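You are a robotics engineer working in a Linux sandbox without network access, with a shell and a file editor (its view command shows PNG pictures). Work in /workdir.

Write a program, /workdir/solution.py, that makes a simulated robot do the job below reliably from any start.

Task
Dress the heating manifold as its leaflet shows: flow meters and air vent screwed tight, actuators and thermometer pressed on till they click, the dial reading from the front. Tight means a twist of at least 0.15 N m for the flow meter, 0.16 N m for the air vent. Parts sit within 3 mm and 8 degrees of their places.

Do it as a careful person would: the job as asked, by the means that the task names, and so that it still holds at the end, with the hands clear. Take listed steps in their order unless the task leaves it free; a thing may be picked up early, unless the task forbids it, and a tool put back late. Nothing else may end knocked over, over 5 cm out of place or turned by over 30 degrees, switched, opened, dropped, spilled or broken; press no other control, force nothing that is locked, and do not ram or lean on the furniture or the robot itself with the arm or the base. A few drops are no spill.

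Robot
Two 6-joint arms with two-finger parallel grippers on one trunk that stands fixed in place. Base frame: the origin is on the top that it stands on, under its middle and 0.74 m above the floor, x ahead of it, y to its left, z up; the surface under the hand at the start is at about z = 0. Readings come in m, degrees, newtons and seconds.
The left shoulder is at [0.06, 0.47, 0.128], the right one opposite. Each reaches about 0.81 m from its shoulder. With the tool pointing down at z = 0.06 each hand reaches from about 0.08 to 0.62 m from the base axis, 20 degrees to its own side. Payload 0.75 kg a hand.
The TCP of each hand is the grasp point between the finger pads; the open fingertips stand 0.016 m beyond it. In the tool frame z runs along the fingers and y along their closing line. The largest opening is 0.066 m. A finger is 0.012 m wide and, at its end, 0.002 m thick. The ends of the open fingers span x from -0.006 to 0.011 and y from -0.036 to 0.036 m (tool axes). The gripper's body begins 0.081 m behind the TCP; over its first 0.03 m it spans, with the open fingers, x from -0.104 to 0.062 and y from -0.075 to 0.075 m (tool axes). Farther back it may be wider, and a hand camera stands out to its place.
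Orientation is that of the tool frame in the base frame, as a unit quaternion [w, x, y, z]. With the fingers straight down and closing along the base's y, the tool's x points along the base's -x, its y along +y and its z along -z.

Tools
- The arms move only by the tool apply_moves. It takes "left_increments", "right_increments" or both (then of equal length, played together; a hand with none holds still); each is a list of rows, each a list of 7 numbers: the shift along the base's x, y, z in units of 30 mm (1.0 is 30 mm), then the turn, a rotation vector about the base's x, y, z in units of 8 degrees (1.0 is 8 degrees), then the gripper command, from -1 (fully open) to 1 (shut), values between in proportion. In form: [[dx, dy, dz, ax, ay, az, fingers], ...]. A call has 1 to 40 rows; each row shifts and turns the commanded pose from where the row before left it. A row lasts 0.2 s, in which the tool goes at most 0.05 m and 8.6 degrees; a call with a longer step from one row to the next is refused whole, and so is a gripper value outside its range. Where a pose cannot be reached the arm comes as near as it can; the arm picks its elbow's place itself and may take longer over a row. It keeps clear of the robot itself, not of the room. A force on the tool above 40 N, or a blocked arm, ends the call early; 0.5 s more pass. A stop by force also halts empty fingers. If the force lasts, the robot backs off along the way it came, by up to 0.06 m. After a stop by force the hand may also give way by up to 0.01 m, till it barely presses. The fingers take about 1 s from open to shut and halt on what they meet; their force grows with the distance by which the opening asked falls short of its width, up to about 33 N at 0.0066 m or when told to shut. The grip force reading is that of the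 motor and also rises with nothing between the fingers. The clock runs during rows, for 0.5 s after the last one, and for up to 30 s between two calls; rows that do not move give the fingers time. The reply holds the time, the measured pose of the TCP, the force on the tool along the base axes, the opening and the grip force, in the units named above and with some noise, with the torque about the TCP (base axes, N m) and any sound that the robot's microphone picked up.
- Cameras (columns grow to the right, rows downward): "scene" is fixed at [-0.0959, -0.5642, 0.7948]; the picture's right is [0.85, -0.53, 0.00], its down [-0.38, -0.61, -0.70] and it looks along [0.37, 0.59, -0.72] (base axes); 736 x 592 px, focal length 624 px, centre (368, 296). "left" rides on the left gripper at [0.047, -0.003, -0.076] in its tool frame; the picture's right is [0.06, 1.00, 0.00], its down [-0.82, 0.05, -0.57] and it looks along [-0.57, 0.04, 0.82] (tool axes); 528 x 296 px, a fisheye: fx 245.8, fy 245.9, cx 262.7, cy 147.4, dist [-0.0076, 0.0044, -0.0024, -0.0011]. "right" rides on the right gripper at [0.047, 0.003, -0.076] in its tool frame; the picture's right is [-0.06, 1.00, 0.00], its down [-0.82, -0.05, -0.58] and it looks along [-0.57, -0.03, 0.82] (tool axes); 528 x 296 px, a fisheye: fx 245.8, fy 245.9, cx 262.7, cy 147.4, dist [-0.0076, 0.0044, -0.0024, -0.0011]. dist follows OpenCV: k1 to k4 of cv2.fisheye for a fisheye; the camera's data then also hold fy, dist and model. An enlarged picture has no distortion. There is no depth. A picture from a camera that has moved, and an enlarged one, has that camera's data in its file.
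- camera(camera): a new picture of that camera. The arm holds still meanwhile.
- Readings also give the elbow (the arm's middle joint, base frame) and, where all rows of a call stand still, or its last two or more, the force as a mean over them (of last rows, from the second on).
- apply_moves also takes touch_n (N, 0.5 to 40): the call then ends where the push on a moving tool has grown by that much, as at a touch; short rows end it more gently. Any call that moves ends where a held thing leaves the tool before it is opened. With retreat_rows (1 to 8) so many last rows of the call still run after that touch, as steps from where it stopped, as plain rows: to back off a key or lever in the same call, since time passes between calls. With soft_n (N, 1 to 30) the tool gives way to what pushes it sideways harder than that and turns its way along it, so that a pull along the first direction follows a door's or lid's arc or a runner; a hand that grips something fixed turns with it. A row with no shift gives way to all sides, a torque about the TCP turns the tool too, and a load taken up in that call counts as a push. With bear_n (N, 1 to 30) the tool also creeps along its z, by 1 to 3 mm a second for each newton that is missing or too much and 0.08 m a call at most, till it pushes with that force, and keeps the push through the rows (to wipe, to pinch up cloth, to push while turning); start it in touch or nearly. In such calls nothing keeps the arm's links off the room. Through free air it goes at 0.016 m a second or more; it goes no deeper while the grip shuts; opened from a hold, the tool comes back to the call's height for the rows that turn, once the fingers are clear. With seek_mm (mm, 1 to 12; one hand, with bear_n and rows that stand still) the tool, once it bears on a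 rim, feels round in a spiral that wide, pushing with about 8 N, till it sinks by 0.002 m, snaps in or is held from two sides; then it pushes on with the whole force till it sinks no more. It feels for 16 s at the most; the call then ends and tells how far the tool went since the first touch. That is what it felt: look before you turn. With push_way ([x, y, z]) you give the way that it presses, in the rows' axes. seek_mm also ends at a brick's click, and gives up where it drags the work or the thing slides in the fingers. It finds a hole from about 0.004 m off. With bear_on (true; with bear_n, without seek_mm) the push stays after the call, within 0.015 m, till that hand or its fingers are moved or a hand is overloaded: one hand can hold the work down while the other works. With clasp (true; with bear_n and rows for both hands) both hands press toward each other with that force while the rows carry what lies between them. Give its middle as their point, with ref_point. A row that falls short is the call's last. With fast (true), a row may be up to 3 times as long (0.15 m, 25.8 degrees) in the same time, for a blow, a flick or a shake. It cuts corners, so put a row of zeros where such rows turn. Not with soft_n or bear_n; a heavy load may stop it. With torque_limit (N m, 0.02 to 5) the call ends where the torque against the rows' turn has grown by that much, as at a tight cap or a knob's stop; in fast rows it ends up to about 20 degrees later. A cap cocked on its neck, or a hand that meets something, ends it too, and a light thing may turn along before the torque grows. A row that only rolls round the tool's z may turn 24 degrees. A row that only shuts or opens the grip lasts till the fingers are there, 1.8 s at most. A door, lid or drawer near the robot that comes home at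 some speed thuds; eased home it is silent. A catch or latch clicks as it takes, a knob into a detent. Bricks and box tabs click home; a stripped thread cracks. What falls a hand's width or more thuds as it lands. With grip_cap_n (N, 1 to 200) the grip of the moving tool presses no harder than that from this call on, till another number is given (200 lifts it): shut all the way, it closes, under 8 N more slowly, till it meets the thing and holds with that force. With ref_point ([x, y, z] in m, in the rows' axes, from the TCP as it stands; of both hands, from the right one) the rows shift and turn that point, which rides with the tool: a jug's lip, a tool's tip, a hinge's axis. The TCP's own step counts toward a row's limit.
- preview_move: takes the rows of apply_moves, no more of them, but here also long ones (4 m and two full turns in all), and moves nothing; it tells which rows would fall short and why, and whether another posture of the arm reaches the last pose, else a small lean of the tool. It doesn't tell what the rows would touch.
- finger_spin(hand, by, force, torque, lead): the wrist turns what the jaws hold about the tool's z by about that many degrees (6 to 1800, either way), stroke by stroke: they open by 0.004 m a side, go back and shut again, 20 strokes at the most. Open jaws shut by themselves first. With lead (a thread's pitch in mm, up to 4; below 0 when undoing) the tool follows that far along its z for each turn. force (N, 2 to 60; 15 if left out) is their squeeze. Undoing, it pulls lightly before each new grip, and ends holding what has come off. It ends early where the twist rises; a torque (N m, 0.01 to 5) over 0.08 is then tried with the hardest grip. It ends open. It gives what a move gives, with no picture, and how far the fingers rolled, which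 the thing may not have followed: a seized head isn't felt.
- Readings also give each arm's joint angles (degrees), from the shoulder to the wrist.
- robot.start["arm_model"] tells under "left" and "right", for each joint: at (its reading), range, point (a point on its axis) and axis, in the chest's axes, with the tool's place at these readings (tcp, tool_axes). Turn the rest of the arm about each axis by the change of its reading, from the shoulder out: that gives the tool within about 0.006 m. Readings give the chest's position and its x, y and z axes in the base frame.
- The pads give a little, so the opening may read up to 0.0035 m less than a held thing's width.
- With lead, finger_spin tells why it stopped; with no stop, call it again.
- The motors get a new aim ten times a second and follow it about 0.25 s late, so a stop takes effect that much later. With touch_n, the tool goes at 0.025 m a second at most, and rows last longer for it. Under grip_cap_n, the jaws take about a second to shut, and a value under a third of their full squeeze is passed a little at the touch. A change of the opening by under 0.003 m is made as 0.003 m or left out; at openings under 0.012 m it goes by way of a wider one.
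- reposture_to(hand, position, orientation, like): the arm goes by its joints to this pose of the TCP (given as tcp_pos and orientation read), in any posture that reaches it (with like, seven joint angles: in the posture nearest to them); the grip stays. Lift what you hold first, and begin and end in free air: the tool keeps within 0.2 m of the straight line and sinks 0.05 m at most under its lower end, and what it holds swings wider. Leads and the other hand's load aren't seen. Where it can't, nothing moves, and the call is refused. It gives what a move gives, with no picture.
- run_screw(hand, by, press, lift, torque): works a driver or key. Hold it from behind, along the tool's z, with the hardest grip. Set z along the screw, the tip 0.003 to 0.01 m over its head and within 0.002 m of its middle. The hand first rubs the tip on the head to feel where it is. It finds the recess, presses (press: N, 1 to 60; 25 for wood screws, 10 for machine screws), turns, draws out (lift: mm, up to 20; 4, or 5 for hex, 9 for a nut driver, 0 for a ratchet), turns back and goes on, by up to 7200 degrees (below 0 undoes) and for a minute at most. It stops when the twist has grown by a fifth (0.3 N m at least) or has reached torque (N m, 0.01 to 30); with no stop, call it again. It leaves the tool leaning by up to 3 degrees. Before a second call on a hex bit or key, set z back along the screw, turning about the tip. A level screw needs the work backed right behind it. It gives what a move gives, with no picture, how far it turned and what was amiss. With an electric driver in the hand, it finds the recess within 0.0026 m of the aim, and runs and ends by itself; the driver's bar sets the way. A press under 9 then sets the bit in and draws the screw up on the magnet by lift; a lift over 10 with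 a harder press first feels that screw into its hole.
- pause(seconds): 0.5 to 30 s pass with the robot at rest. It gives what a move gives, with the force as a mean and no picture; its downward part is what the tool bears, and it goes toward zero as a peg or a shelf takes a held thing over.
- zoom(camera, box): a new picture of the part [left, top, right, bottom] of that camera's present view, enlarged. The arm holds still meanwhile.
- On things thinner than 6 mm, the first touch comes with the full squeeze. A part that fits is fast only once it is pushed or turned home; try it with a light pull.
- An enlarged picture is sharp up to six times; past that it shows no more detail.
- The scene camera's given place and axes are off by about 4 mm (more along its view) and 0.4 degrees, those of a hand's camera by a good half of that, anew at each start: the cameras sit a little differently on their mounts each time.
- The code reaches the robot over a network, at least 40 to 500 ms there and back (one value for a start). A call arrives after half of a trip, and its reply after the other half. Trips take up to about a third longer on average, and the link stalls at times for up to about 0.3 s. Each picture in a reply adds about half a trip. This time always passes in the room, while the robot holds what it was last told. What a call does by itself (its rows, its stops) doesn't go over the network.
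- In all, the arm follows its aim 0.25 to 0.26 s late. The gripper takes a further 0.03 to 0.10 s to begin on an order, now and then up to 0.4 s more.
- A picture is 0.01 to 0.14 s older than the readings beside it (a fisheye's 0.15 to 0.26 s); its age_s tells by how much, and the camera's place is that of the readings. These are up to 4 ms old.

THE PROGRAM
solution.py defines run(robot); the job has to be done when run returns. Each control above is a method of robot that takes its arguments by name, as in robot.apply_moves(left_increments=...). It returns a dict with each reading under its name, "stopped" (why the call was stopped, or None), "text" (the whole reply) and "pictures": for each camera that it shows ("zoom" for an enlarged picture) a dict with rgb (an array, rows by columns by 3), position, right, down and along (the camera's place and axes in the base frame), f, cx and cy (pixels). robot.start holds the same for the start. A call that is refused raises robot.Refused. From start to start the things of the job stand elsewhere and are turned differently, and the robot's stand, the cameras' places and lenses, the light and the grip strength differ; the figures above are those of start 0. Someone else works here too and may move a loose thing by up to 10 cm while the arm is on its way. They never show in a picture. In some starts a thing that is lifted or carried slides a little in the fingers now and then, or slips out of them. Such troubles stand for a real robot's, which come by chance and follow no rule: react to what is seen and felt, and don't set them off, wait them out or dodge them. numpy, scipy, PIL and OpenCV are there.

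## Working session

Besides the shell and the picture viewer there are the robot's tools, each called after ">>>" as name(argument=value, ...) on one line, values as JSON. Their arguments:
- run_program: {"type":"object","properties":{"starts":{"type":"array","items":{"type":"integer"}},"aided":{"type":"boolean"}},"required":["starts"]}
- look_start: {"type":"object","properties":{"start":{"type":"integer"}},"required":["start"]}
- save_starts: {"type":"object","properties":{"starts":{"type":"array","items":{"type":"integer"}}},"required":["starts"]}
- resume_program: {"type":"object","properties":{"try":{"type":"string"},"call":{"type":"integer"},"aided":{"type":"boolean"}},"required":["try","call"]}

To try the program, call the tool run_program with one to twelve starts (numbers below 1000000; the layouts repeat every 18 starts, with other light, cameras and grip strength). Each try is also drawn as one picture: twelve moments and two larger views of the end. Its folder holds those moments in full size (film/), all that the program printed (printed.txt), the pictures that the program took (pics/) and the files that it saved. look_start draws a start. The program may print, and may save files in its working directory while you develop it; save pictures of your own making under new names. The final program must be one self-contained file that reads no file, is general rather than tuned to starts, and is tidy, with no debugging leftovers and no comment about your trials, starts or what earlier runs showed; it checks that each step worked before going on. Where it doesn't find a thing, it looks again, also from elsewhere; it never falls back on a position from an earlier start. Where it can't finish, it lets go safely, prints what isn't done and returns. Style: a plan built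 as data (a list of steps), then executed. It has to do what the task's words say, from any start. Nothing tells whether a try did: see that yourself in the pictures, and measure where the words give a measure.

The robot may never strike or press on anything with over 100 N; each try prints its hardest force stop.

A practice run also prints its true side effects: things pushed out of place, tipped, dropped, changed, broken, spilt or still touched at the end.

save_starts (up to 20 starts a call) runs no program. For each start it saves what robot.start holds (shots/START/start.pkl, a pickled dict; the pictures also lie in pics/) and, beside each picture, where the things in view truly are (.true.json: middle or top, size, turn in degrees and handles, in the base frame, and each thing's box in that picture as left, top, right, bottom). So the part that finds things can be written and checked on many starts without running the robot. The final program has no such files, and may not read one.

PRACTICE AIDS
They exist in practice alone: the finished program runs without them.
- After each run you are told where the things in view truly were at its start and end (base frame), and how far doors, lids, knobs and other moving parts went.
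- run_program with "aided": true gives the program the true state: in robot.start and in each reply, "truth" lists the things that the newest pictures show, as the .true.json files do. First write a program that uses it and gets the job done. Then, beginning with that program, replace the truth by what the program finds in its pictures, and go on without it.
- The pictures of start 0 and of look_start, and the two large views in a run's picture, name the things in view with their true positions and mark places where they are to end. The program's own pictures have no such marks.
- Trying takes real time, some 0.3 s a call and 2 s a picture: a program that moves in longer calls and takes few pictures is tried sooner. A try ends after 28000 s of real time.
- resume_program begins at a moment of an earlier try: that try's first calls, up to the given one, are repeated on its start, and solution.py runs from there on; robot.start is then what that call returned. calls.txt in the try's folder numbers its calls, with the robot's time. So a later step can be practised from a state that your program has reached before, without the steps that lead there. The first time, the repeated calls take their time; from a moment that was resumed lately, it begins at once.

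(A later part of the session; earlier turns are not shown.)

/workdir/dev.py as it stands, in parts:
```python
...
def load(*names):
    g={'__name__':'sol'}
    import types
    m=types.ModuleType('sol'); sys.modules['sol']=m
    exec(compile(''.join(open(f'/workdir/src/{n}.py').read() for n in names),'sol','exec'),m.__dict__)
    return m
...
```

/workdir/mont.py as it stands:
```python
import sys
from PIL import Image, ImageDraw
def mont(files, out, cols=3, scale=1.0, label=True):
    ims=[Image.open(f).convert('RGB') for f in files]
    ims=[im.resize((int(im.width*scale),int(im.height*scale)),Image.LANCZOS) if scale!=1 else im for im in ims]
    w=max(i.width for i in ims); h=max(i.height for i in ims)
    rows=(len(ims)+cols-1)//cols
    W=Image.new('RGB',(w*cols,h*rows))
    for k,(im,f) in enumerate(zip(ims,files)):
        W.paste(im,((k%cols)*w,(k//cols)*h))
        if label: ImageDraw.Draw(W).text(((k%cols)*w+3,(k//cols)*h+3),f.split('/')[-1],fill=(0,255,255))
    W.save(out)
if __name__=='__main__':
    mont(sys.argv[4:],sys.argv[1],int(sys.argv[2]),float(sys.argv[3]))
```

```bash
cd /workdir && ls && wc -l src/* && cat src/a_head.py src/b_kin.py
```

```text
dev.py
mont.py
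pics
runs
shots
solution.py
src
start0
tmp
   65 src/a_head.py
   33 src/arm0.py
   35 src/b_kin.py
  275 src/c_fit.py
   19 src/t1.py
   28 src/t2.py
  455 total
"""Dress the floor heating manifold as its leaflet shows."""
from dataclasses import dataclass, field

import cv2
import numpy as np
from scipy.spatial.transform import Rotation

MM = 0.001
UP = np.array([0.0, 0.0, 1.0])


# ---------------------------------------------------------------- geometry

def unit(v):
    v = np.asarray(v, float)
    return v / (np.linalg.norm(v, axis=-1, keepdims=True) + 1e-12)


def turn(axis, degrees):
    return Rotation.from_rotvec(unit(axis) * np.radians(degrees)).as_matrix()


def turn_vector(rotation):
    return Rotation.from_matrix(rotation).as_rotvec(degrees=True)


def turn_between(a, b):
    """The shortest rotation that takes direction a to direction b."""
    return turn(np.cross(a, b), angle_between(a, b))


def angle_between(a, b):
    return np.degrees(np.arctan2(np.linalg.norm(np.cross(a, b)), np.dot(a, b)))


def heading(v):
    return np.degrees(np.arctan2(v[1], v[0]))


def wrap(degrees):
    return (degrees + 180.0) % 360.0 - 180.0


def pose(position=(0, 0, 0), rotation=np.eye(3)):
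    matrix = np.eye(4)
    matrix[:3, :3], matrix[:3, 3] = rotation, position
    return matrix


def inverse(matrix):
    return pose(-matrix[:3, :3].T @ matrix[:3, 3], matrix[:3, :3].T)


def carry(matrix, points):
    return np.asarray(points, float) @ matrix[:3, :3].T + matrix[:3, 3]


def shifted(matrix, shift):
    return pose(matrix[:3, 3] + shift, matrix[:3, :3])


def turned(matrix, rotation, about):
    return pose(about + rotation @ (matrix[:3, 3] - about), rotation @ matrix[:3, :3])


# ---------------------------------------------------------------- kinematics

UPPER_ARM, UPPER_BEND, FOREARM, HAND = 0.3059, 11.31, 0.3, 0.2
AXIS_Y = np.array([0.0, 1.0, 0.0])
DOWN = np.diag([-1.0, 1.0, -1.0])
JOINT_LOW = np.array([-172.0, -100.0, 14.0, -172.0, -100.0, -172.0])
JOINT_HIGH = np.array([172.0, 68.0, 172.0, 172.0, 123.0, 172.0])


def forward(shoulder, joints):
    """Tool pose for the joints: waist, shoulder, elbow, forearm roll, wrist pitch and tool roll."""
    waist, lift, elbow, twist, pitch, roll = joints
    upper, fore = np.radians([lift + UPPER_BEND, lift + elbow])
    reach = [UPPER_ARM * np.sin(upper) + FOREARM * np.sin(fore), 0, UPPER_ARM * np.cos(upper) + FOREARM * np.cos(fore)]
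    rotation = (Rotation.from_euler("ZY", [waist, lift + elbow], degrees=True)
                * Rotation.from_euler("ZYZ", [twist, pitch, roll], degrees=True)).as_matrix()
    return pose(shoulder + turn(UP, waist) @ reach + HAND * rotation[:, 2], rotation)


def backward(shoulder, tool, near=np.zeros(6)):
    """Joints for a tool pose, the roll nearest to near's; None where the arm is too short."""
    wrist = tool[:3, 3] - HAND * tool[:3, 2] - shoulder
    span = np.linalg.norm(wrist)
    if not 0.1 < span < UPPER_ARM + FOREARM - 1e-5:
        return None
    bend = np.arccos((span ** 2 - UPPER_ARM ** 2 - FOREARM ** 2) / (2 * UPPER_ARM * FOREARM))
    upper = (np.arctan2(np.hypot(*wrist[:2]), wrist[2])
             - np.arctan2(FOREARM * np.sin(bend), UPPER_ARM + FOREARM * np.cos(bend)))
    waist, lift, elbow = heading(wrist), np.degrees(upper) - UPPER_BEND, np.degrees(bend) + UPPER_BEND
    rest = Rotation.from_euler("ZY", [waist, lift + elbow], degrees=True).as_matrix().T @ tool[:3, :3]
    twist, roll = heading(rest[:, 2]), heading([-rest[2, 0], rest[2, 1]])
    pitch = angle_between(rest[:, 2], UP)
    return np.array([waist, lift, elbow, twist, pitch, near[5] + wrap(roll - near[5])])
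```

```bash
cd /workdir && cat src/c_fit.py && cat dev.py && cat tmp/man.py
```

```text
# ---------------------------------------------------------------- pictures and edge fitting

BRASS, RED, BLUE, STEEL, DARK, WHITE, ANY = range(7)


class View:
    """A picture, its camera, and one map for each colour cue."""

    def __init__(self, picture):
        self.rgb = np.asarray(picture["rgb"])
        self.height, self.width = self.rgb.shape[:2]
        self.f, self.centre = float(picture["f"]), np.array([picture["cx"], picture["cy"]]) - 0.5
        self.fisheye = picture.get("model") == "fisheye"
        self.dist = np.asarray(picture.get("dist", np.zeros(4)), float)
        axes = np.column_stack([picture["right"], picture["down"], picture["along"]])
        self.pose = pose(picture["position"], Rotation.from_matrix(axes).as_matrix())
        self.hidden = np.zeros((self.height, self.width), bool)
        self.colour = cv2.GaussianBlur(self.rgb.astype(np.float32), (0, 0), 0.7)
        r, g, b = cv2.split(self.colour)
        light = np.log(0.3 * r + 0.55 * g + 0.15 * b + 20)
        self.cues = np.stack([
            (g - b) / (g + b + 20) / 0.35, (r - g) / (r + g + 20) / 0.35, (b - r) / (b + r + 20) / 0.35,
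            (b - 0.5 * (r + g)) / (b + 0.5 * (r + g) + 20) / 0.15, -light / 0.6,
            np.log(b + 20) / 0.45, light / 0.45])

    def bend(self, theta):
        return theta * (1 + sum(k * theta ** (2 * i + 2) for i, k in enumerate(self.dist)))

    def pixel(self, points):
        """Pixels of points given in the camera's frame."""
        points = np.asarray(points, float)
        flat, depth = points[..., :2], points[..., 2:]
        if not self.fisheye:
            return self.centre + self.f * flat / np.maximum(depth, 1e-4)
        theta = np.minimum(np.arctan2(np.linalg.norm(flat, axis=-1, keepdims=True), depth), 1.45)
        return self.centre + self.f * self.bend(theta) * unit(flat)

    def ray(self, pixels):
        """Unit rays in the camera's frame."""
        flat = (np.asarray(pixels, float) - self.centre) / self.f
        if not self.fisheye:
            return unit(np.concatenate([flat, np.ones_like(flat[..., :1])], -1))
        bent = theta = np.linalg.norm(flat, axis=-1, keepdims=True)
        for _ in range(5):
            theta = theta + bent - self.bend(np.minimum(theta, 1.45))
        return np.concatenate([np.sin(theta) * unit(flat), np.cos(theta)], -1)

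    def shows(self, pixels, margin=3):
        u, v = np.moveaxis(np.rint(pixels).astype(int), -1, 0)
        inside = (u >= margin) & (u < self.width - margin) & (v >= margin) & (v < self.height - margin)
        return inside & ~self.hidden[np.clip(v, 0, self.height - 1), np.clip(u, 0, self.width - 1)]

    def read(self, cues, pixels):
        """Each row of pixels, read from the map of that row's cue."""
        spots = np.clip(pixels, 0, [self.width - 1, self.height - 1]).astype(np.float32)
        spots[..., 1] += (cues * self.height)[:, None]
        return cv2.remap(self.cues.reshape(-1, self.width), spots, None, cv2.INTER_LINEAR)


@dataclass
class Outline:
    """Points on a shape's visible edges, with the edges' directions, outward normals and colour cues."""
    points: np.ndarray
    along: np.ndarray
    out: np.ndarray
    cues: np.ndarray

    def only(self, keep):
        return Outline(self.points[keep], self.along[keep], self.out[keep], self.cues[keep])

    def in_picture(self, view, placed):
        """Pixels and outward normals in a view, with the shape placed in the camera's frame."""
        spot = view.pixel(carry(placed, self.points))
        along = unit(view.pixel(carry(placed, self.points + 1e-4 * self.along)) - spot)
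        normal = along[:, ::-1] * [1, -1]
        out = view.pixel(carry(placed, self.points + 1e-4 * self.out)) - spot
        return spot, normal * np.where(np.sum(normal * out, 1) < 0, -1, 1)[:, None]


class Shape:
    """A thing made of cylinders and boxes (given in mm), which knows its edges as seen from anywhere."""

    def __init__(self, spacing):
        self.spacing, self.rods, self.rims, self.solids = spacing, [], [], []

    def rod(self, start, end, radius, cue, sparse=1.0, corner=(0, 0, 0)):
        """The two flanks of a round bar; as a box's edge it only outlines on the side of its corner."""
        count = max(2, round(np.linalg.norm(np.subtract(end, start)) / (self.spacing * sparse)))
        steps = (np.arange(count)[:, None] + 0.5) / count
        points = np.asarray(start) + steps * np.subtract(end, start)
        self.rods += [[*p * MM, *unit(np.subtract(end, start)), radius * MM, cue, *corner] for p in points]

    def rim(self, xy, z, radius, cue, side=0, inward=False):
        """A level circle; side +1 or -1 keeps the part that outlines a top or a bottom, 0 all of it."""
        count = max(10, round(2 * np.pi * radius / self.spacing))
        for a in np.arange(count) * 2 * np.pi / count:
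            c, s = np.cos(a), np.sin(a)
            self.rims.append([(xy[0] + radius * c) * MM, (xy[1] + radius * s) * MM, z * MM, c, s,
                              cue, side, -1 if inward else 1])

    def cylinder(self, xy, z0, z1, radius, cue=None):
        self.solids.append(np.array([*xy, (z0 + z1) / 2, radius, 0, (z1 - z0) / 2]) * MM)
        if cue is not None:
            self.rod((*xy, z0), (*xy, z1), radius, cue)

    def box(self, middle, size, cue=None, rounding=0.0, sparse=1.0):
        middle, half = np.asarray(middle, float), np.asarray(size, float) / 2
        self.solids.append(np.array([*middle, *(half - 0.3 * rounding)]) * MM)
        for axis in range(3) if cue is not None else ():
            for a, b in ((1, 1), (1, -1), (-1, 1), (-1, -1)):
                start, end = (np.roll([way, a, b], axis) * (half - rounding) for way in (-1, 1))
                if half[axis] - rounding > 2:
                    self.rod(middle + start, middle + end, rounding, cue, sparse, np.roll([0, a, b], axis))

    def hides(self, eye, points):
        """Whether a solid lies between the eye and each point."""
        solids = np.array(self.solids)[:, None]
        start, half = eye - solids[..., :3], np.maximum(solids[..., 3:] - 0.2 * MM, 0)
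        ray = np.where(np.abs(points - eye) < 1e-9, 1e-9, points - eye)[None]
        a, b = (-half - start) / ray, (half - start) / ray
        enter, leave = np.minimum(a, b), np.maximum(a, b)
        flat = np.sum(ray[..., :2] ** 2, -1)
        closest = -np.sum(start[..., :2] * ray[..., :2], -1) / flat
        chord = closest ** 2 - (np.sum(start[..., :2] ** 2, -1) - half[..., 0] ** 2) / flat
        chord = np.sign(chord) * np.sqrt(np.abs(chord))
        is_round = solids[..., 4] == 0
        first = np.maximum(np.where(is_round, closest - chord, enter[..., :2].max(-1)), enter[..., 2])
        last = np.minimum(np.where(is_round, closest + chord, leave[..., :2].min(-1)), leave[..., 2])
        return ((first < last) & (first < 1) & (last > 0)).any(0)

    def edges(self, eye):
        """All candidate edge points, and which of them show from the eye."""
        rods, rims = np.array(self.rods).reshape(-1, 11), np.array(self.rims).reshape(-1, 8)
        along, radius = rods[:, 3:6], rods[:, 6:7]
        sight = eye - rods[:, :3]
        sight = sight - along * np.sum(sight * along, 1, keepdims=True)
        share = np.minimum(radius / np.linalg.norm(sight, axis=1, keepdims=True), 1)
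        outs = [share * unit(sight) + way * np.sqrt(1 - share ** 2) * np.cross(along, unit(sight))
                for way in (1, -1)]
        radial = np.column_stack([rims[:, 3:5], np.zeros(len(rims))])
        sight = unit(eye - rims[:, :3])
        facing = np.sum(sight * radial, 1) > 0
        outlines = (rims[:, 6] == 0) | (facing != (rims[:, 6] * sight[:, 2] > 0))
        outline = Outline(
            np.vstack([rods[:, :3] + radius * outs[0], rods[:, :3] + radius * outs[1], rims[:, :3]]),
            np.vstack([along, along, np.cross(UP, radial)]), np.vstack([*outs, radial * rims[:, 7:]]),
            np.concatenate([rods[:, 7], rods[:, 7], rims[:, 5]]).astype(int))
        beside = np.vstack([*outs, np.zeros_like(radial)]) * 0.6 * MM
        shown = np.concatenate([(out * rods[:, 8:] >= 0).all(1) for out in outs] + [outlines])
        return outline, shown & ~self.hides(eye, outline.points + beside)

    def outline(self, view, placed, blockers=()):
        """The edges that a view shows; blockers are (shape, pose) pairs in the camera's frame."""
        outline, shown = self.edges(inverse(placed)[:3, 3])
        points = carry(placed, outline.points)
        shown &= (points[:, 2] > 0.01) & view.shows(view.pixel(points))
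        for shape, where in blockers:
            shown &= ~shape.hides(inverse(where)[:3, 3], carry(inverse(where), points))
        return outline.only(shown)


def edge_strength(view, cues, spots, normals, offsets, width=1.0):
    """How well each point, moved along its normal by each offset, lies on an edge of its cue (0 to 1)."""
    line = spots[:, None] + offsets[None, :, None] * normals[:, None]
    across, along = width * normals[:, None], normals[:, None, ::-1] * [1, -1]
    step = sum(view.read(cues, line - across + k * along) - view.read(cues, line + across + k * along)
               for k in (-1.5, 0, 1.5)) / 3
    step = np.where((cues == ANY)[:, None], np.abs(step), np.maximum(step, 0))
    return step / (step + 0.4)


def centre_on_edges(view, spots, normals):
    """Move points to where the colour itself changes fastest; the cues put an edge toward its darker side."""
    offsets = np.arange(-2.5, 2.6, 0.5)
    line = (spots[:, None] + offsets[None, :, None] * normals[:, None]).astype(np.float32)
    colours = cv2.remap(view.colour, line, None, cv2.INTER_LINEAR, borderMode=cv2.BORDER_REPLICATE)
    change = np.sum((colours[:, 2:] - colours[:, :-2]) ** 2, -1)
    weights = change ** 2 * np.exp(-0.5 * (offsets[1:-1] / 1.5) ** 2) + 1e-6
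    return spots + normals * (weights @ offsets[1:-1] / weights.sum(1))[:, None]


def match_edges(view, outline, placed, reach):
    """For each outline point the nearest good edge: its pixel, normal and weight."""
    spots, normals = outline.in_picture(view, placed)
    pitch = max(0.5, reach / 8)
    offsets = np.arange(-np.ceil(2.2 * reach / pitch) - 1, np.ceil(2.2 * reach / pitch) + 1.5) * pitch
    strength = edge_strength(view, outline.cues, spots, normals, offsets, max(1.0, pitch))
    before, here, after = strength[:, :-2], strength[:, 1:-1], strength[:, 2:]
    merit = np.where((here >= before) & (here > after), here, 0) * np.exp(-0.5 * (offsets[1:-1] / reach) ** 2)
    best = (np.arange(len(spots)), merit.argmax(1))
    curve = np.minimum(before[best] - 2 * here[best] + after[best], -1e-6)
    offset = offsets[1:-1][best[1]] + pitch * np.clip(0.5 * (before[best] - after[best]) / curve, -0.5, 0.5)
    found = spots + offset[:, None] * normals
    if reach <= 2:
        found = centre_on_edges(view, found, normals)
    return found, normals, np.where((merit[best] > 0) & view.shows(found), here[best] ** 2, 0)


@dataclass
class Fit:
    """A shape's pose in a camera's frame, the share of its edges that were found, and their number."""
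    placed: np.ndarray
    support: float = 0.0
    count: int = 0
    information: np.ndarray = field(default_factory=lambda: np.zeros((6, 6)))


def nudge(placed, step):
    return placed @ pose(step[:3], Rotation.from_rotvec(step[3:]).as_matrix())


def difference(placed, other):
    """The step that nudges placed onto other."""
    relative = inverse(placed) @ other
    return np.concatenate([relative[:3, 3], Rotation.from_matrix(relative[:3, :3]).as_rotvec()])


def fit_shape(view, shape, placed, prior, reaches=(6, 4, 3, 2, 1.5, 1.2), blockers=()):
    """Move a shape onto the picture's edges. prior(pose) gives residuals, in standard deviations."""
    basis = np.eye(6) * 1e-5
    for reach in reaches:
        outline = shape.outline(view, placed, blockers)
        if len(outline.cues) < 12:
            return Fit(placed)
        found, normals, weights = match_edges(view, outline, placed, reach)

        def residuals(at):
            return np.concatenate([np.sum((view.pixel(carry(at, outline.points)) - found) * normals, 1), prior(at)])

        base = residuals(placed)
        slopes = np.column_stack([(residuals(nudge(placed, d)) - base) / 1e-5 for d in basis])
        step, count = np.zeros(6), len(weights)
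        for _ in range(5):
            miss = (base + slopes @ step)[:count]
            trust = np.ones(len(base))
            trust[:count] = weights / (1 + (miss / (0.5 * reach)) ** 2) / max(1.0, 0.5 * reach) ** 2
            information = slopes.T @ (trust[:, None] * slopes)
            step = -np.linalg.solve(information + np.eye(6), slopes.T @ (trust * base))
        placed = nudge(placed, step)
    near = np.abs((base + slopes @ step)[:count]) < max(1.2, reach)
    return Fit(placed, float(np.mean(near & (weights > 0.04))), count, information)


def best_shifts(view, outline, placed, span, pitch, keep=1):
    """Slide an outline over the picture; gives (score, pixel shift) for the best few places."""
    spots, normals = outline.in_picture(view, placed)
    grid = np.arange(-np.ceil(span / pitch), np.ceil(span / pitch) + 1) * pitch
    shifts = np.stack(np.meshgrid(grid, grid), -1).reshape(-1, 2)
    moved, across = spots[:, None] + shifts[None], max(1.0, pitch) * normals[:, None]
    step = view.read(outline.cues, moved - across) - view.read(outline.cues, moved + across)
    step = np.where((outline.cues == ANY)[:, None], 0.5 * np.abs(step), np.maximum(step, 0))
    shown = view.shows(moved)
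    scores = (np.sum(shown * step / (step + 0.4), 0) / (0.7 * shown.sum(0) + 0.3 * len(spots))).astype(np.float32)
    square = scores.reshape(len(grid), -1)
    peaks = np.flatnonzero(square >= cv2.dilate(square, np.ones((5, 5), np.uint8)))
    return [(scores[i], shifts[i]) for i in peaks[np.argsort(-scores[peaks])][:keep]]


def search_shape(view, shape, guesses, span, prior, blockers=(), pitch=3.0, tries=3):
    """Fit a shape from the best starts within span pixels of any of the guessed poses."""
    starts = []
    for guess in guesses:
        outline = shape.outline(view, guess, blockers)
        if len(outline.cues) < 12:
            continue
        outline = outline.only(np.unique(np.linspace(0, len(outline.cues) - 1, 240).astype(int)))
        middle = np.median(view.pixel(carry(guess, outline.points)), 0)
        for score, shift in best_shifts(view, outline, guess, span, pitch, keep=2):
            swing = turn_between(view.ray(middle), view.ray(middle + shift))
            starts.append((score, turned(guess, swing, np.zeros(3))))
    starts.sort(key=lambda start: -start[0])
    fits = [fit_shape(view, shape, placed, prior, blockers=blockers) for _, placed in starts[:tries]]
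    return max(fits, key=lambda fit: fit.support * fit.count ** 0.25, default=Fit(guesses[0]))


import sys, json, pickle, glob, time, os
import numpy as np, cv2
from PIL import Image
np.set_printoptions(suppress=True, precision=2, linewidth=200)
def load(*names):
    g={'__name__':'sol'}
    import types
    m=types.ModuleType('sol'); sys.modules['sol']=m
    exec(compile(''.join(open(f'/workdir/src/{n}.py').read() for n in names),'sol','exec'),m.__dict__)
    return m
def pic(png):
    d=json.load(open(png[:-4]+'.json')); d['rgb']=np.array(Image.open(png).convert('RGB')); return d
COL=[(255,0,255),(0,255,255),(255,255,0),(0,255,0),(255,128,0),(255,0,0),(0,80,255)]
def draw(view,items,scale=2,img=None):
    if img is None:
        img=view.rgb.copy(); img[view.hidden]=img[view.hidden]//2+np.array([0,40,60],np.uint8)
        img=cv2.resize(img,None,fx=scale,fy=scale,interpolation=cv2.INTER_CUBIC)
    for it in items:
        shape,placed=it[:2]
        o=shape.outline(view,placed,it[2] if len(it)>2 else ())
        if len(o.cues)==0: continue
        s,n=o.in_picture(view,placed)
        for p,c in zip(s,o.cues):
            cv2.circle(img,tuple(int(round(x*16)) for x in (p+0.5)*scale-0.5),16,COL[c%7],-1,cv2.LINE_AA,4)
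    return img
def sheet(imgs,out,cols=3,labels=None):
    h=max(i.shape[0] for i in imgs); w=max(i.shape[1] for i in imgs); rows=(len(imgs)+cols-1)//cols
    W=np.zeros((rows*h,cols*w,3),np.uint8)
    for k,i in enumerate(imgs):
        i=np.ascontiguousarray(i)
        if labels: cv2.putText(i,str(labels[k]),(3,14),0,0.45,(0,0,0),3); cv2.putText(i,str(labels[k]),(3,14),0,0.45,(0,255,255),1)
        W[k//cols*h:k//cols*h+i.shape[0],k%cols*w:k%cols*w+i.shape[1]]=i
    Image.fromarray(W).save(out)
import sys; sys.path.insert(0,'/workdir')
from dev import *
S=load('a_head','c_fit'); globals().update({k:v for k,v in S.__dict__.items() if not k.startswith('__')})
P0=dict(x1=-68,dx=60,x4=114,y=47.5,zb=92,rb=11.5,rh=7.5,zv=94,rv=13.5,zp=100,zk=101,rk=8,rkh=4.5,ztop=77,w=32,h=32,xa=-109,xb=133,rnd=3,hx=-139.5,hl=42,hw=11,hz=88,hh=7,px=165,py=85,pz=3,rv2=12,rb4=12.3,rp=1.8)
def model(p):
    m=Shape(2.0)
    xs=[p['x1']+i*p['dx'] for i in range(3)]
    y=p['y']
    m.box((0,0,p['pz']/2),(2*p['px'],2*p['py'],p['pz']),STEEL,0.3,2)
    for s,cue in ((1,RED),(-1,BLUE)):
        m.box(((p['xa']+p['xb'])/2,s*y,p['ztop']-p['h']/2),(p['xb']-p['xa'],p['w'],p['h']),BRASS,p['rnd'],2)
        m.box((p['hx'],s*y,p['hz']-p['hh']/2),(p['hl'],p['hw'],p['hh']),cue,2)
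        m.box((-134,s*y,p['ztop']-16),(48,30,30))
        m.box((138,s*y,p['ztop']-16),(10,28,28))
    for x in xs+[p['x4']]:
        rb=p['rb'] if x<100 else p['rb4']
        m.cylinder((x,y),p['ztop'],p['zb'],rb,ANY)
        m.rim((x,y),p['zb']-0.3,rb,ANY)
        m.rim((x,y),p['zb'],p['rh'],ANY)
    for x in xs:
        m.cylinder((x,-y),p['ztop']+5,p['zv']-1,p['rv'],ANY)
        m.cylinder((x,-y),p['ztop'],p['ztop']+5,16)
        m.rim((x,-y),p['zv']-1,p['rv'],ANY,1)
        m.rim((x,-y),p['zv'],p['rv2'],ANY)
        m.cylinder((x,-y),p['zv'],p['zp'],p['rp'],STEEL)
        m.rim((x,-y),p['zp'],p['rp'],STEEL,1)
    m.cylinder((p['x4'],-y),p['ztop'],p['zk'],p['rk'],ANY)
    m.rim((p['x4'],-y),p['zk']-0.4,p['rk'],ANY)
    m.rim((p['x4'],-y),p['zk'],p['rkh'],ANY)
    for x in (-103,82): m.box((x,0,24),(10,145,42))
    return m
def fingers(v):
    dark=(cv2.GaussianBlur(v.rgb,(0,0),1.5).max(2)<75).astype(np.uint8)
    n,l=cv2.connectedComponents(cv2.morphologyEx(dark,cv2.MORPH_OPEN,np.ones((7,7),np.uint8)))
    ids=set(l[-3].tolist()+l[v.height*2//3:,2].tolist()+l[v.height*2//3:,-3].tolist())-{0}
    v.hidden=cv2.dilate(np.isin(l,list(ids)).astype(np.uint8),np.ones((9,9),np.uint8))>0
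def data():
    out=[]
    for d in sorted(glob.glob('runs/007*')):
        for r in pickle.load(open(d+'/log.pkl','rb')):
            M=[t for t in r['truth'] if t['name']=='heating manifold']
            if M: T=pose([*M[0]['centre'][:2],0.009],turn(UP,M[0]['yaw']))
            (k,p),=r['pictures'].items()
            if k=='scene': continue
            v=View(p)
            if r['cam']!='scene': fingers(v)
            out.append(dict(d=d,cam=r['cam'],k=k,v=v,T=T,r=r))
    return out
if __name__=='__main__':
    D=data(); m=model(P0); ims=[]
    for e in D:
        v=e['v']; g=inverse(v.pose)@e['T']; t=time.time()
        pr=lambda at: difference(g,at)/[.03,.03,.03,.1,.1,.1]
        gs=[g] if e['cam']=='scene' else [turned(turned(g,turn(UP,a),np.zeros(3)),np.eye(3),np.zeros(3)) for a in (-4,-2,0,2,4)]
        f=search_shape(v,m,gs,v.f*(0.015 if e['cam']=='scene' else 0.12),pr)
        e['placed']=f.placed; e['sup']=f.support
        C=e['T']@inverse(f.placed)
        print(e['d'],e['cam'],e['k'],'sup %.2f'%f.support,f.count,(C[:3,3]-v.pose[:3,3])*1000,turn_vector(C[:3,:3]@v.pose[:3,:3].T),'%.2f'%(time.time()-t))
    pickle.dump([(e['placed'],e['sup']) for e in D],open('tmp/placed.pkl','wb'))
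    sheet([draw(D[i]['v'],[(m,D[i]['placed'])],1.5) for i in (1,3,7,29,31,45)],'tmp/b.png')
```

```bash
cd /workdir && cat src/arm0.py src/t2.py && python3 -c "
import pickle;print(pickle.load(open('tmp/P.pkl','rb')))" && ls runs && ls runs/004_start0/pics && cat shots/0/pics/000_scene.true.json | head -60
```

```text
import numpy as np
from scipy.spatial.transform import Rotation as Rot
def quatR(q): return Rot.from_quat([q[1],q[2],q[3],q[0]]).as_matrix()
DOWN=np.diag([-1.,1,-1])
def Rz(a): return Rot.from_euler('z',a,degrees=True).as_matrix()
def Ry(a): return Rot.from_euler('y',a,degrees=True).as_matrix()
def Rx(a): return Rot.from_euler('x',a,degrees=True).as_matrix()
class B:
    def __init__(s,robot):
        s.robot=robot; s.r=robot.start; s.log=[]
        s.c={h:s.pose(h) for h in ('left','right')}
        s.g={'left':-1,'right':-1}
    def pose(s,h): return np.array(s.r[h+'_tcp_pos']), quatR(s.r[h+'_orientation'])
    def go(s,h,p,R,g=None,step=0.03,**kw):
        if g is not None: s.g[h]=g
        p0,R0=s.c[h]
        d=np.array(p)-p0; w=Rot.from_matrix(R@R0.T).as_rotvec(degrees=True)
        n=int(max(1,np.ceil(np.linalg.norm(d)/step),np.ceil(np.linalg.norm(w)/8)))
        rows=[[*(d/n/0.03),*(w/n/8),s.g[h]]]*n+[[0,0,0,0,0,0,s.g[h]]]*2
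        s.r=s.robot.apply_moves(**{h+'_increments':[[float(x) for x in r] for r in rows]},**kw)
        s.c[h]=(np.array(p,float),R)
        return s.r
    def shot(s,c,box=None,tag=None):
        r=s.robot.camera(camera=c) if box is None else s.robot.zoom(camera=c,box=[int(b) for b in box])
        s.log.append(dict(r,cam=c,tag=tag))
        return r
def proj(p, X):
    d = np.asarray(X) - p['position']
    x, y, z = d @ p['right'], d @ p['down'], d @ p['along']
    if p.get('model')=='fisheye':
        r=np.hypot(x,y); th=np.arctan2(r,z)
        return p['cx']+p['f']*th*x/r, p['cy']+p['f']*th*y/r
    return p['cx'] + p['f'] * x / z, p['cy'] + p['f'] * y / z
import pickle
def run(robot):
    rng=np.random.default_rng(1); r=robot.start; log=[]
    def rd(r,h):
        Q=r[h+'_orientation']; return pose(r[h+'_tcp_pos'],Rotation.from_quat([*Q[1:],Q[0]]).as_matrix())
    SG={'left':-1,'right':1}; SH={h:np.array([0.06,-SG[h]*0.47,0.128]) for h in SG}
    cmd={h:rd(r,h) for h in SG}
    def go(T,n,still=1):
        nonlocal r
        rows={}
        for h in SG:
            d=(T[h][:3,3]-cmd[h][:3,3])/n/0.03; w=turn_vector(T[h][:3,:3]@cmd[h][:3,:3].T)/n/8
            rows[h+'_increments']=[[float(x) for x in (*d,*w,-1)]]*n+[[0,0,0,0,0,0,-1]]*still
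            cmd[h]=T[h]
        r=robot.apply_moves(**rows)
        log.append((dict(cmd),{k:v for k,v in r.items() if k not in('pictures','text')},n))
    for k in range(8):
        T={}
        for h in SG:
            a=np.radians(rng.uniform(0,40))*SG[h]; d=rng.uniform(0.25,0.53)
            T[h]=pose([0.06+d*np.cos(a)*0.85,SH[h][1]+d*np.sin(a),rng.uniform(0.16,0.2)],turn(UP,rng.uniform(-30,30))@DOWN)
        go(T,12)
        for j in range(10):
            T2={}
            for h in SG:
                q=backward(SH[h],T[h]); T2[h]=forward(SH[h],q+rng.normal(size=6)*[0.5,0.9,0.9,1,1,1.5])
            go(T2,3)
    pickle.dump(log,open('log.pkl','wb'))
{'x1': np.float64(-64.73838932129108), 'dx': 60, 'x4': np.float64(118.22346470385945), 'y': np.float64(47.472388916342986), 'zb': np.float64(89.96188954129646), 'rb': np.float64(12.355847006026549), 'rh': np.float64(8.20449669332123), 'zv': np.float64(91.89989039680628), 'rv': np.float64(13.280553685827757), 'zp': np.float64(96.98289011907478), 'zk': np.float64(99.10689148168669), 'rk': np.float64(8.798714700881977), 'rkh': np.float64(4.43629026786402), 'ztop': np.float64(75.30723167574448), 'w': np.float64(32.967461784420216), 'h': np.float64(32.62869601340182), 'xa': np.float64(-109.12430180533869), 'xb': np.float64(139.53520300960957), 'rnd': np.float64(3.532102963481486), 'hx': np.float64(-136.75173191180127), 'hl': np.float64(43.33429555299748), 'hw': np.float64(11.409283189667057), 'hz': np.float64(86.55583022990643), 'hh': np.float64(7.423602491750188), 'px': np.float64(164.0179214300601), 'py': np.float64(86.23379595681945), 'pz': 3, 'rv2': np.float64(11.995326862653327), 'rb4': np.float64(12.339976958257166), 'rp': np.float64(1.9540531016666216)}
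002_start11
003_start11
004_start0
005_start8
006_start8
007_start12
007_start3
007_start6
008_start11
008_start8
000_left.json
000_left.png
000_right.json
000_right.png
000_scene.json
000_scene.png
002_scene.json
002_scene.png
003_zoom.json
003_zoom.png
004_zoom.json
004_zoom.png
005_zoom.json
005_zoom.png
006_zoom.json
006_zoom.png
007_zoom.json
007_zoom.png
008_zoom.json
008_zoom.png
009_zoom.json
009_zoom.png
010_zoom.json
010_zoom.png
011_zoom.json
011_zoom.png
012_zoom.json
012_zoom.png
013_zoom.json
013_zoom.png
014_zoom.json
014_zoom.png
015_zoom.json
015_zoom.png
{"time_s": 0.0, "things": [{"name": "heating manifold", "centre": [0.313, 0.009, 0.061], "size": [0.33, 0.17, 0.103], "yaw": -18.0, "tilt": 0, "foot_top_z": [0.009, 0.112], "box": [286, 251, 489, 376]}, {"name": "adapter ring", "centre": [0.292, 0.401, 0.017], "size": [0.038, 0.038, 0.015], "yaw": -63.0, "tilt": 0, "foot_top_z": [0.009, 0.024], "box": [266, 194, 286, 210]}, {"name": "adapter ring", "centre": [0.29, 0.229, 0.017], "size": [0.038, 0.038, 0.015], "yaw": -40.0, "tilt": 0, "foot_top_z": [0.009, 0.024], "box": [305, 240, 326, 259]}, {"name": "adapter ring", "centre": [0.193, 0.355, 0.015], "size": [0.038, 0.038, 0.015], "yaw": -178.0, "tilt": 26, "foot_top_z": [0.0, 0.03], "box": [231, 221, 251, 241]}, {"name": "actuator", "centre": [0.392, 0.392, 0.03], "size": [0.042, 0.042, 0.054], "yaw": 131.0, "tilt": 90, "foot_top_z": [0.009, 0.051], "box": [307, 170, 337, 198]}, {"name": "actuator", "centre": [0.387, 0.274, 0.036], "size": [0.042, 0.042, 0.054], "yaw": -91.0, "tilt": 0, "foot_top_z": [0.009, 0.063], "box": [336, 196, 358, 229]}, {"name": "actuator", "centre": [0.386, 0.199, 0.036], "size": [0.042, 0.042, 0.054], "yaw": -91.0, "tilt": 0, "foot_top_z": [0.009, 0.063], "box": [356, 217, 378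, 250]}, {"name": "flow meter", "centre": [0.391, -0.231, 0.049], "size": [0.026, 0.026, 0.069], "yaw": -91.0, "tilt": 0, "foot_top_z": [0.014, 0.083], "box": [513, 367, 534, 400]}, {"name": "flow meter", "centre": [0.391, -0.291, 0.049], "size": [0.026, 0.026, 0.069], "yaw": -91.0, "tilt": 0, "foot_top_z": [0.014, 0.083], "box": [540, 396, 563, 430]}, {"name": "flow meter", "centre": [0.39, -0.351, 0.049], "size": [0.026, 0.026, 0.069], "yaw": -91.0, "tilt": 0, "foot_top_z": [0.014, 0.083], "box": [570, 428, 595, 462]}, {"name": "air vent", "centre": [0.281, -0.24, 0.046], "size": [0.034, 0.034, 0.064], "yaw": -91.0, "tilt": 0, "foot_top_z": [0.014, 0.078]}, {"name": "dial thermometer", "centre": [0.28, -0.33, 0.03], "size": [0.041, 0.041, 0.034], "yaw": -91.0, "tilt": 0, "foot_top_z": [0.013, 0.047], "box": [494, 459, 527, 492]}, {"name": "manifold kit board", "centre": [0.344, -0.005, 0.017], "size": [0.84, 0.3, 0.033], "yaw": -91.0, "tilt": 0, "foot_top_z": [0.0, 0.033], "box": [231, 172, 666, 586]}, {"name": "manifold leaflet", "centre": [0.623, 0.086, 0.133], "size": [0.42, 0.193, 0.265], "yaw": -90.0, "tilt": 0, "foot_top_z": [0.0, 0.265], "box": [399, 60, 647, 324]}]}
```

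View /workdir/start0/pics/000_scene.png

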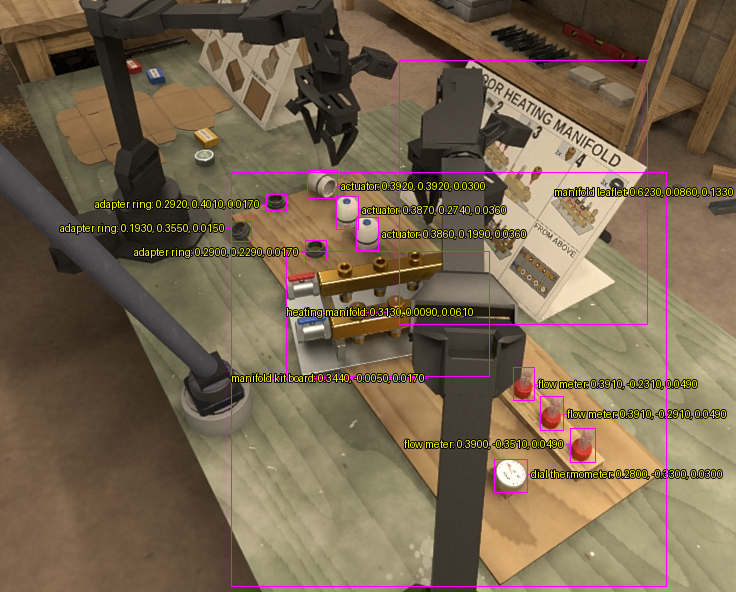

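```bash
cd /workdir && python3 mont.py tmp/a.png 3 0.8 runs/004_start0/pics/01[0-5]_zoom.png && python3 mont.py tmp/b.png 3 0.8 runs/004_start0/pics/00[4-9]_zoom.png
```

```text
(no output)
```

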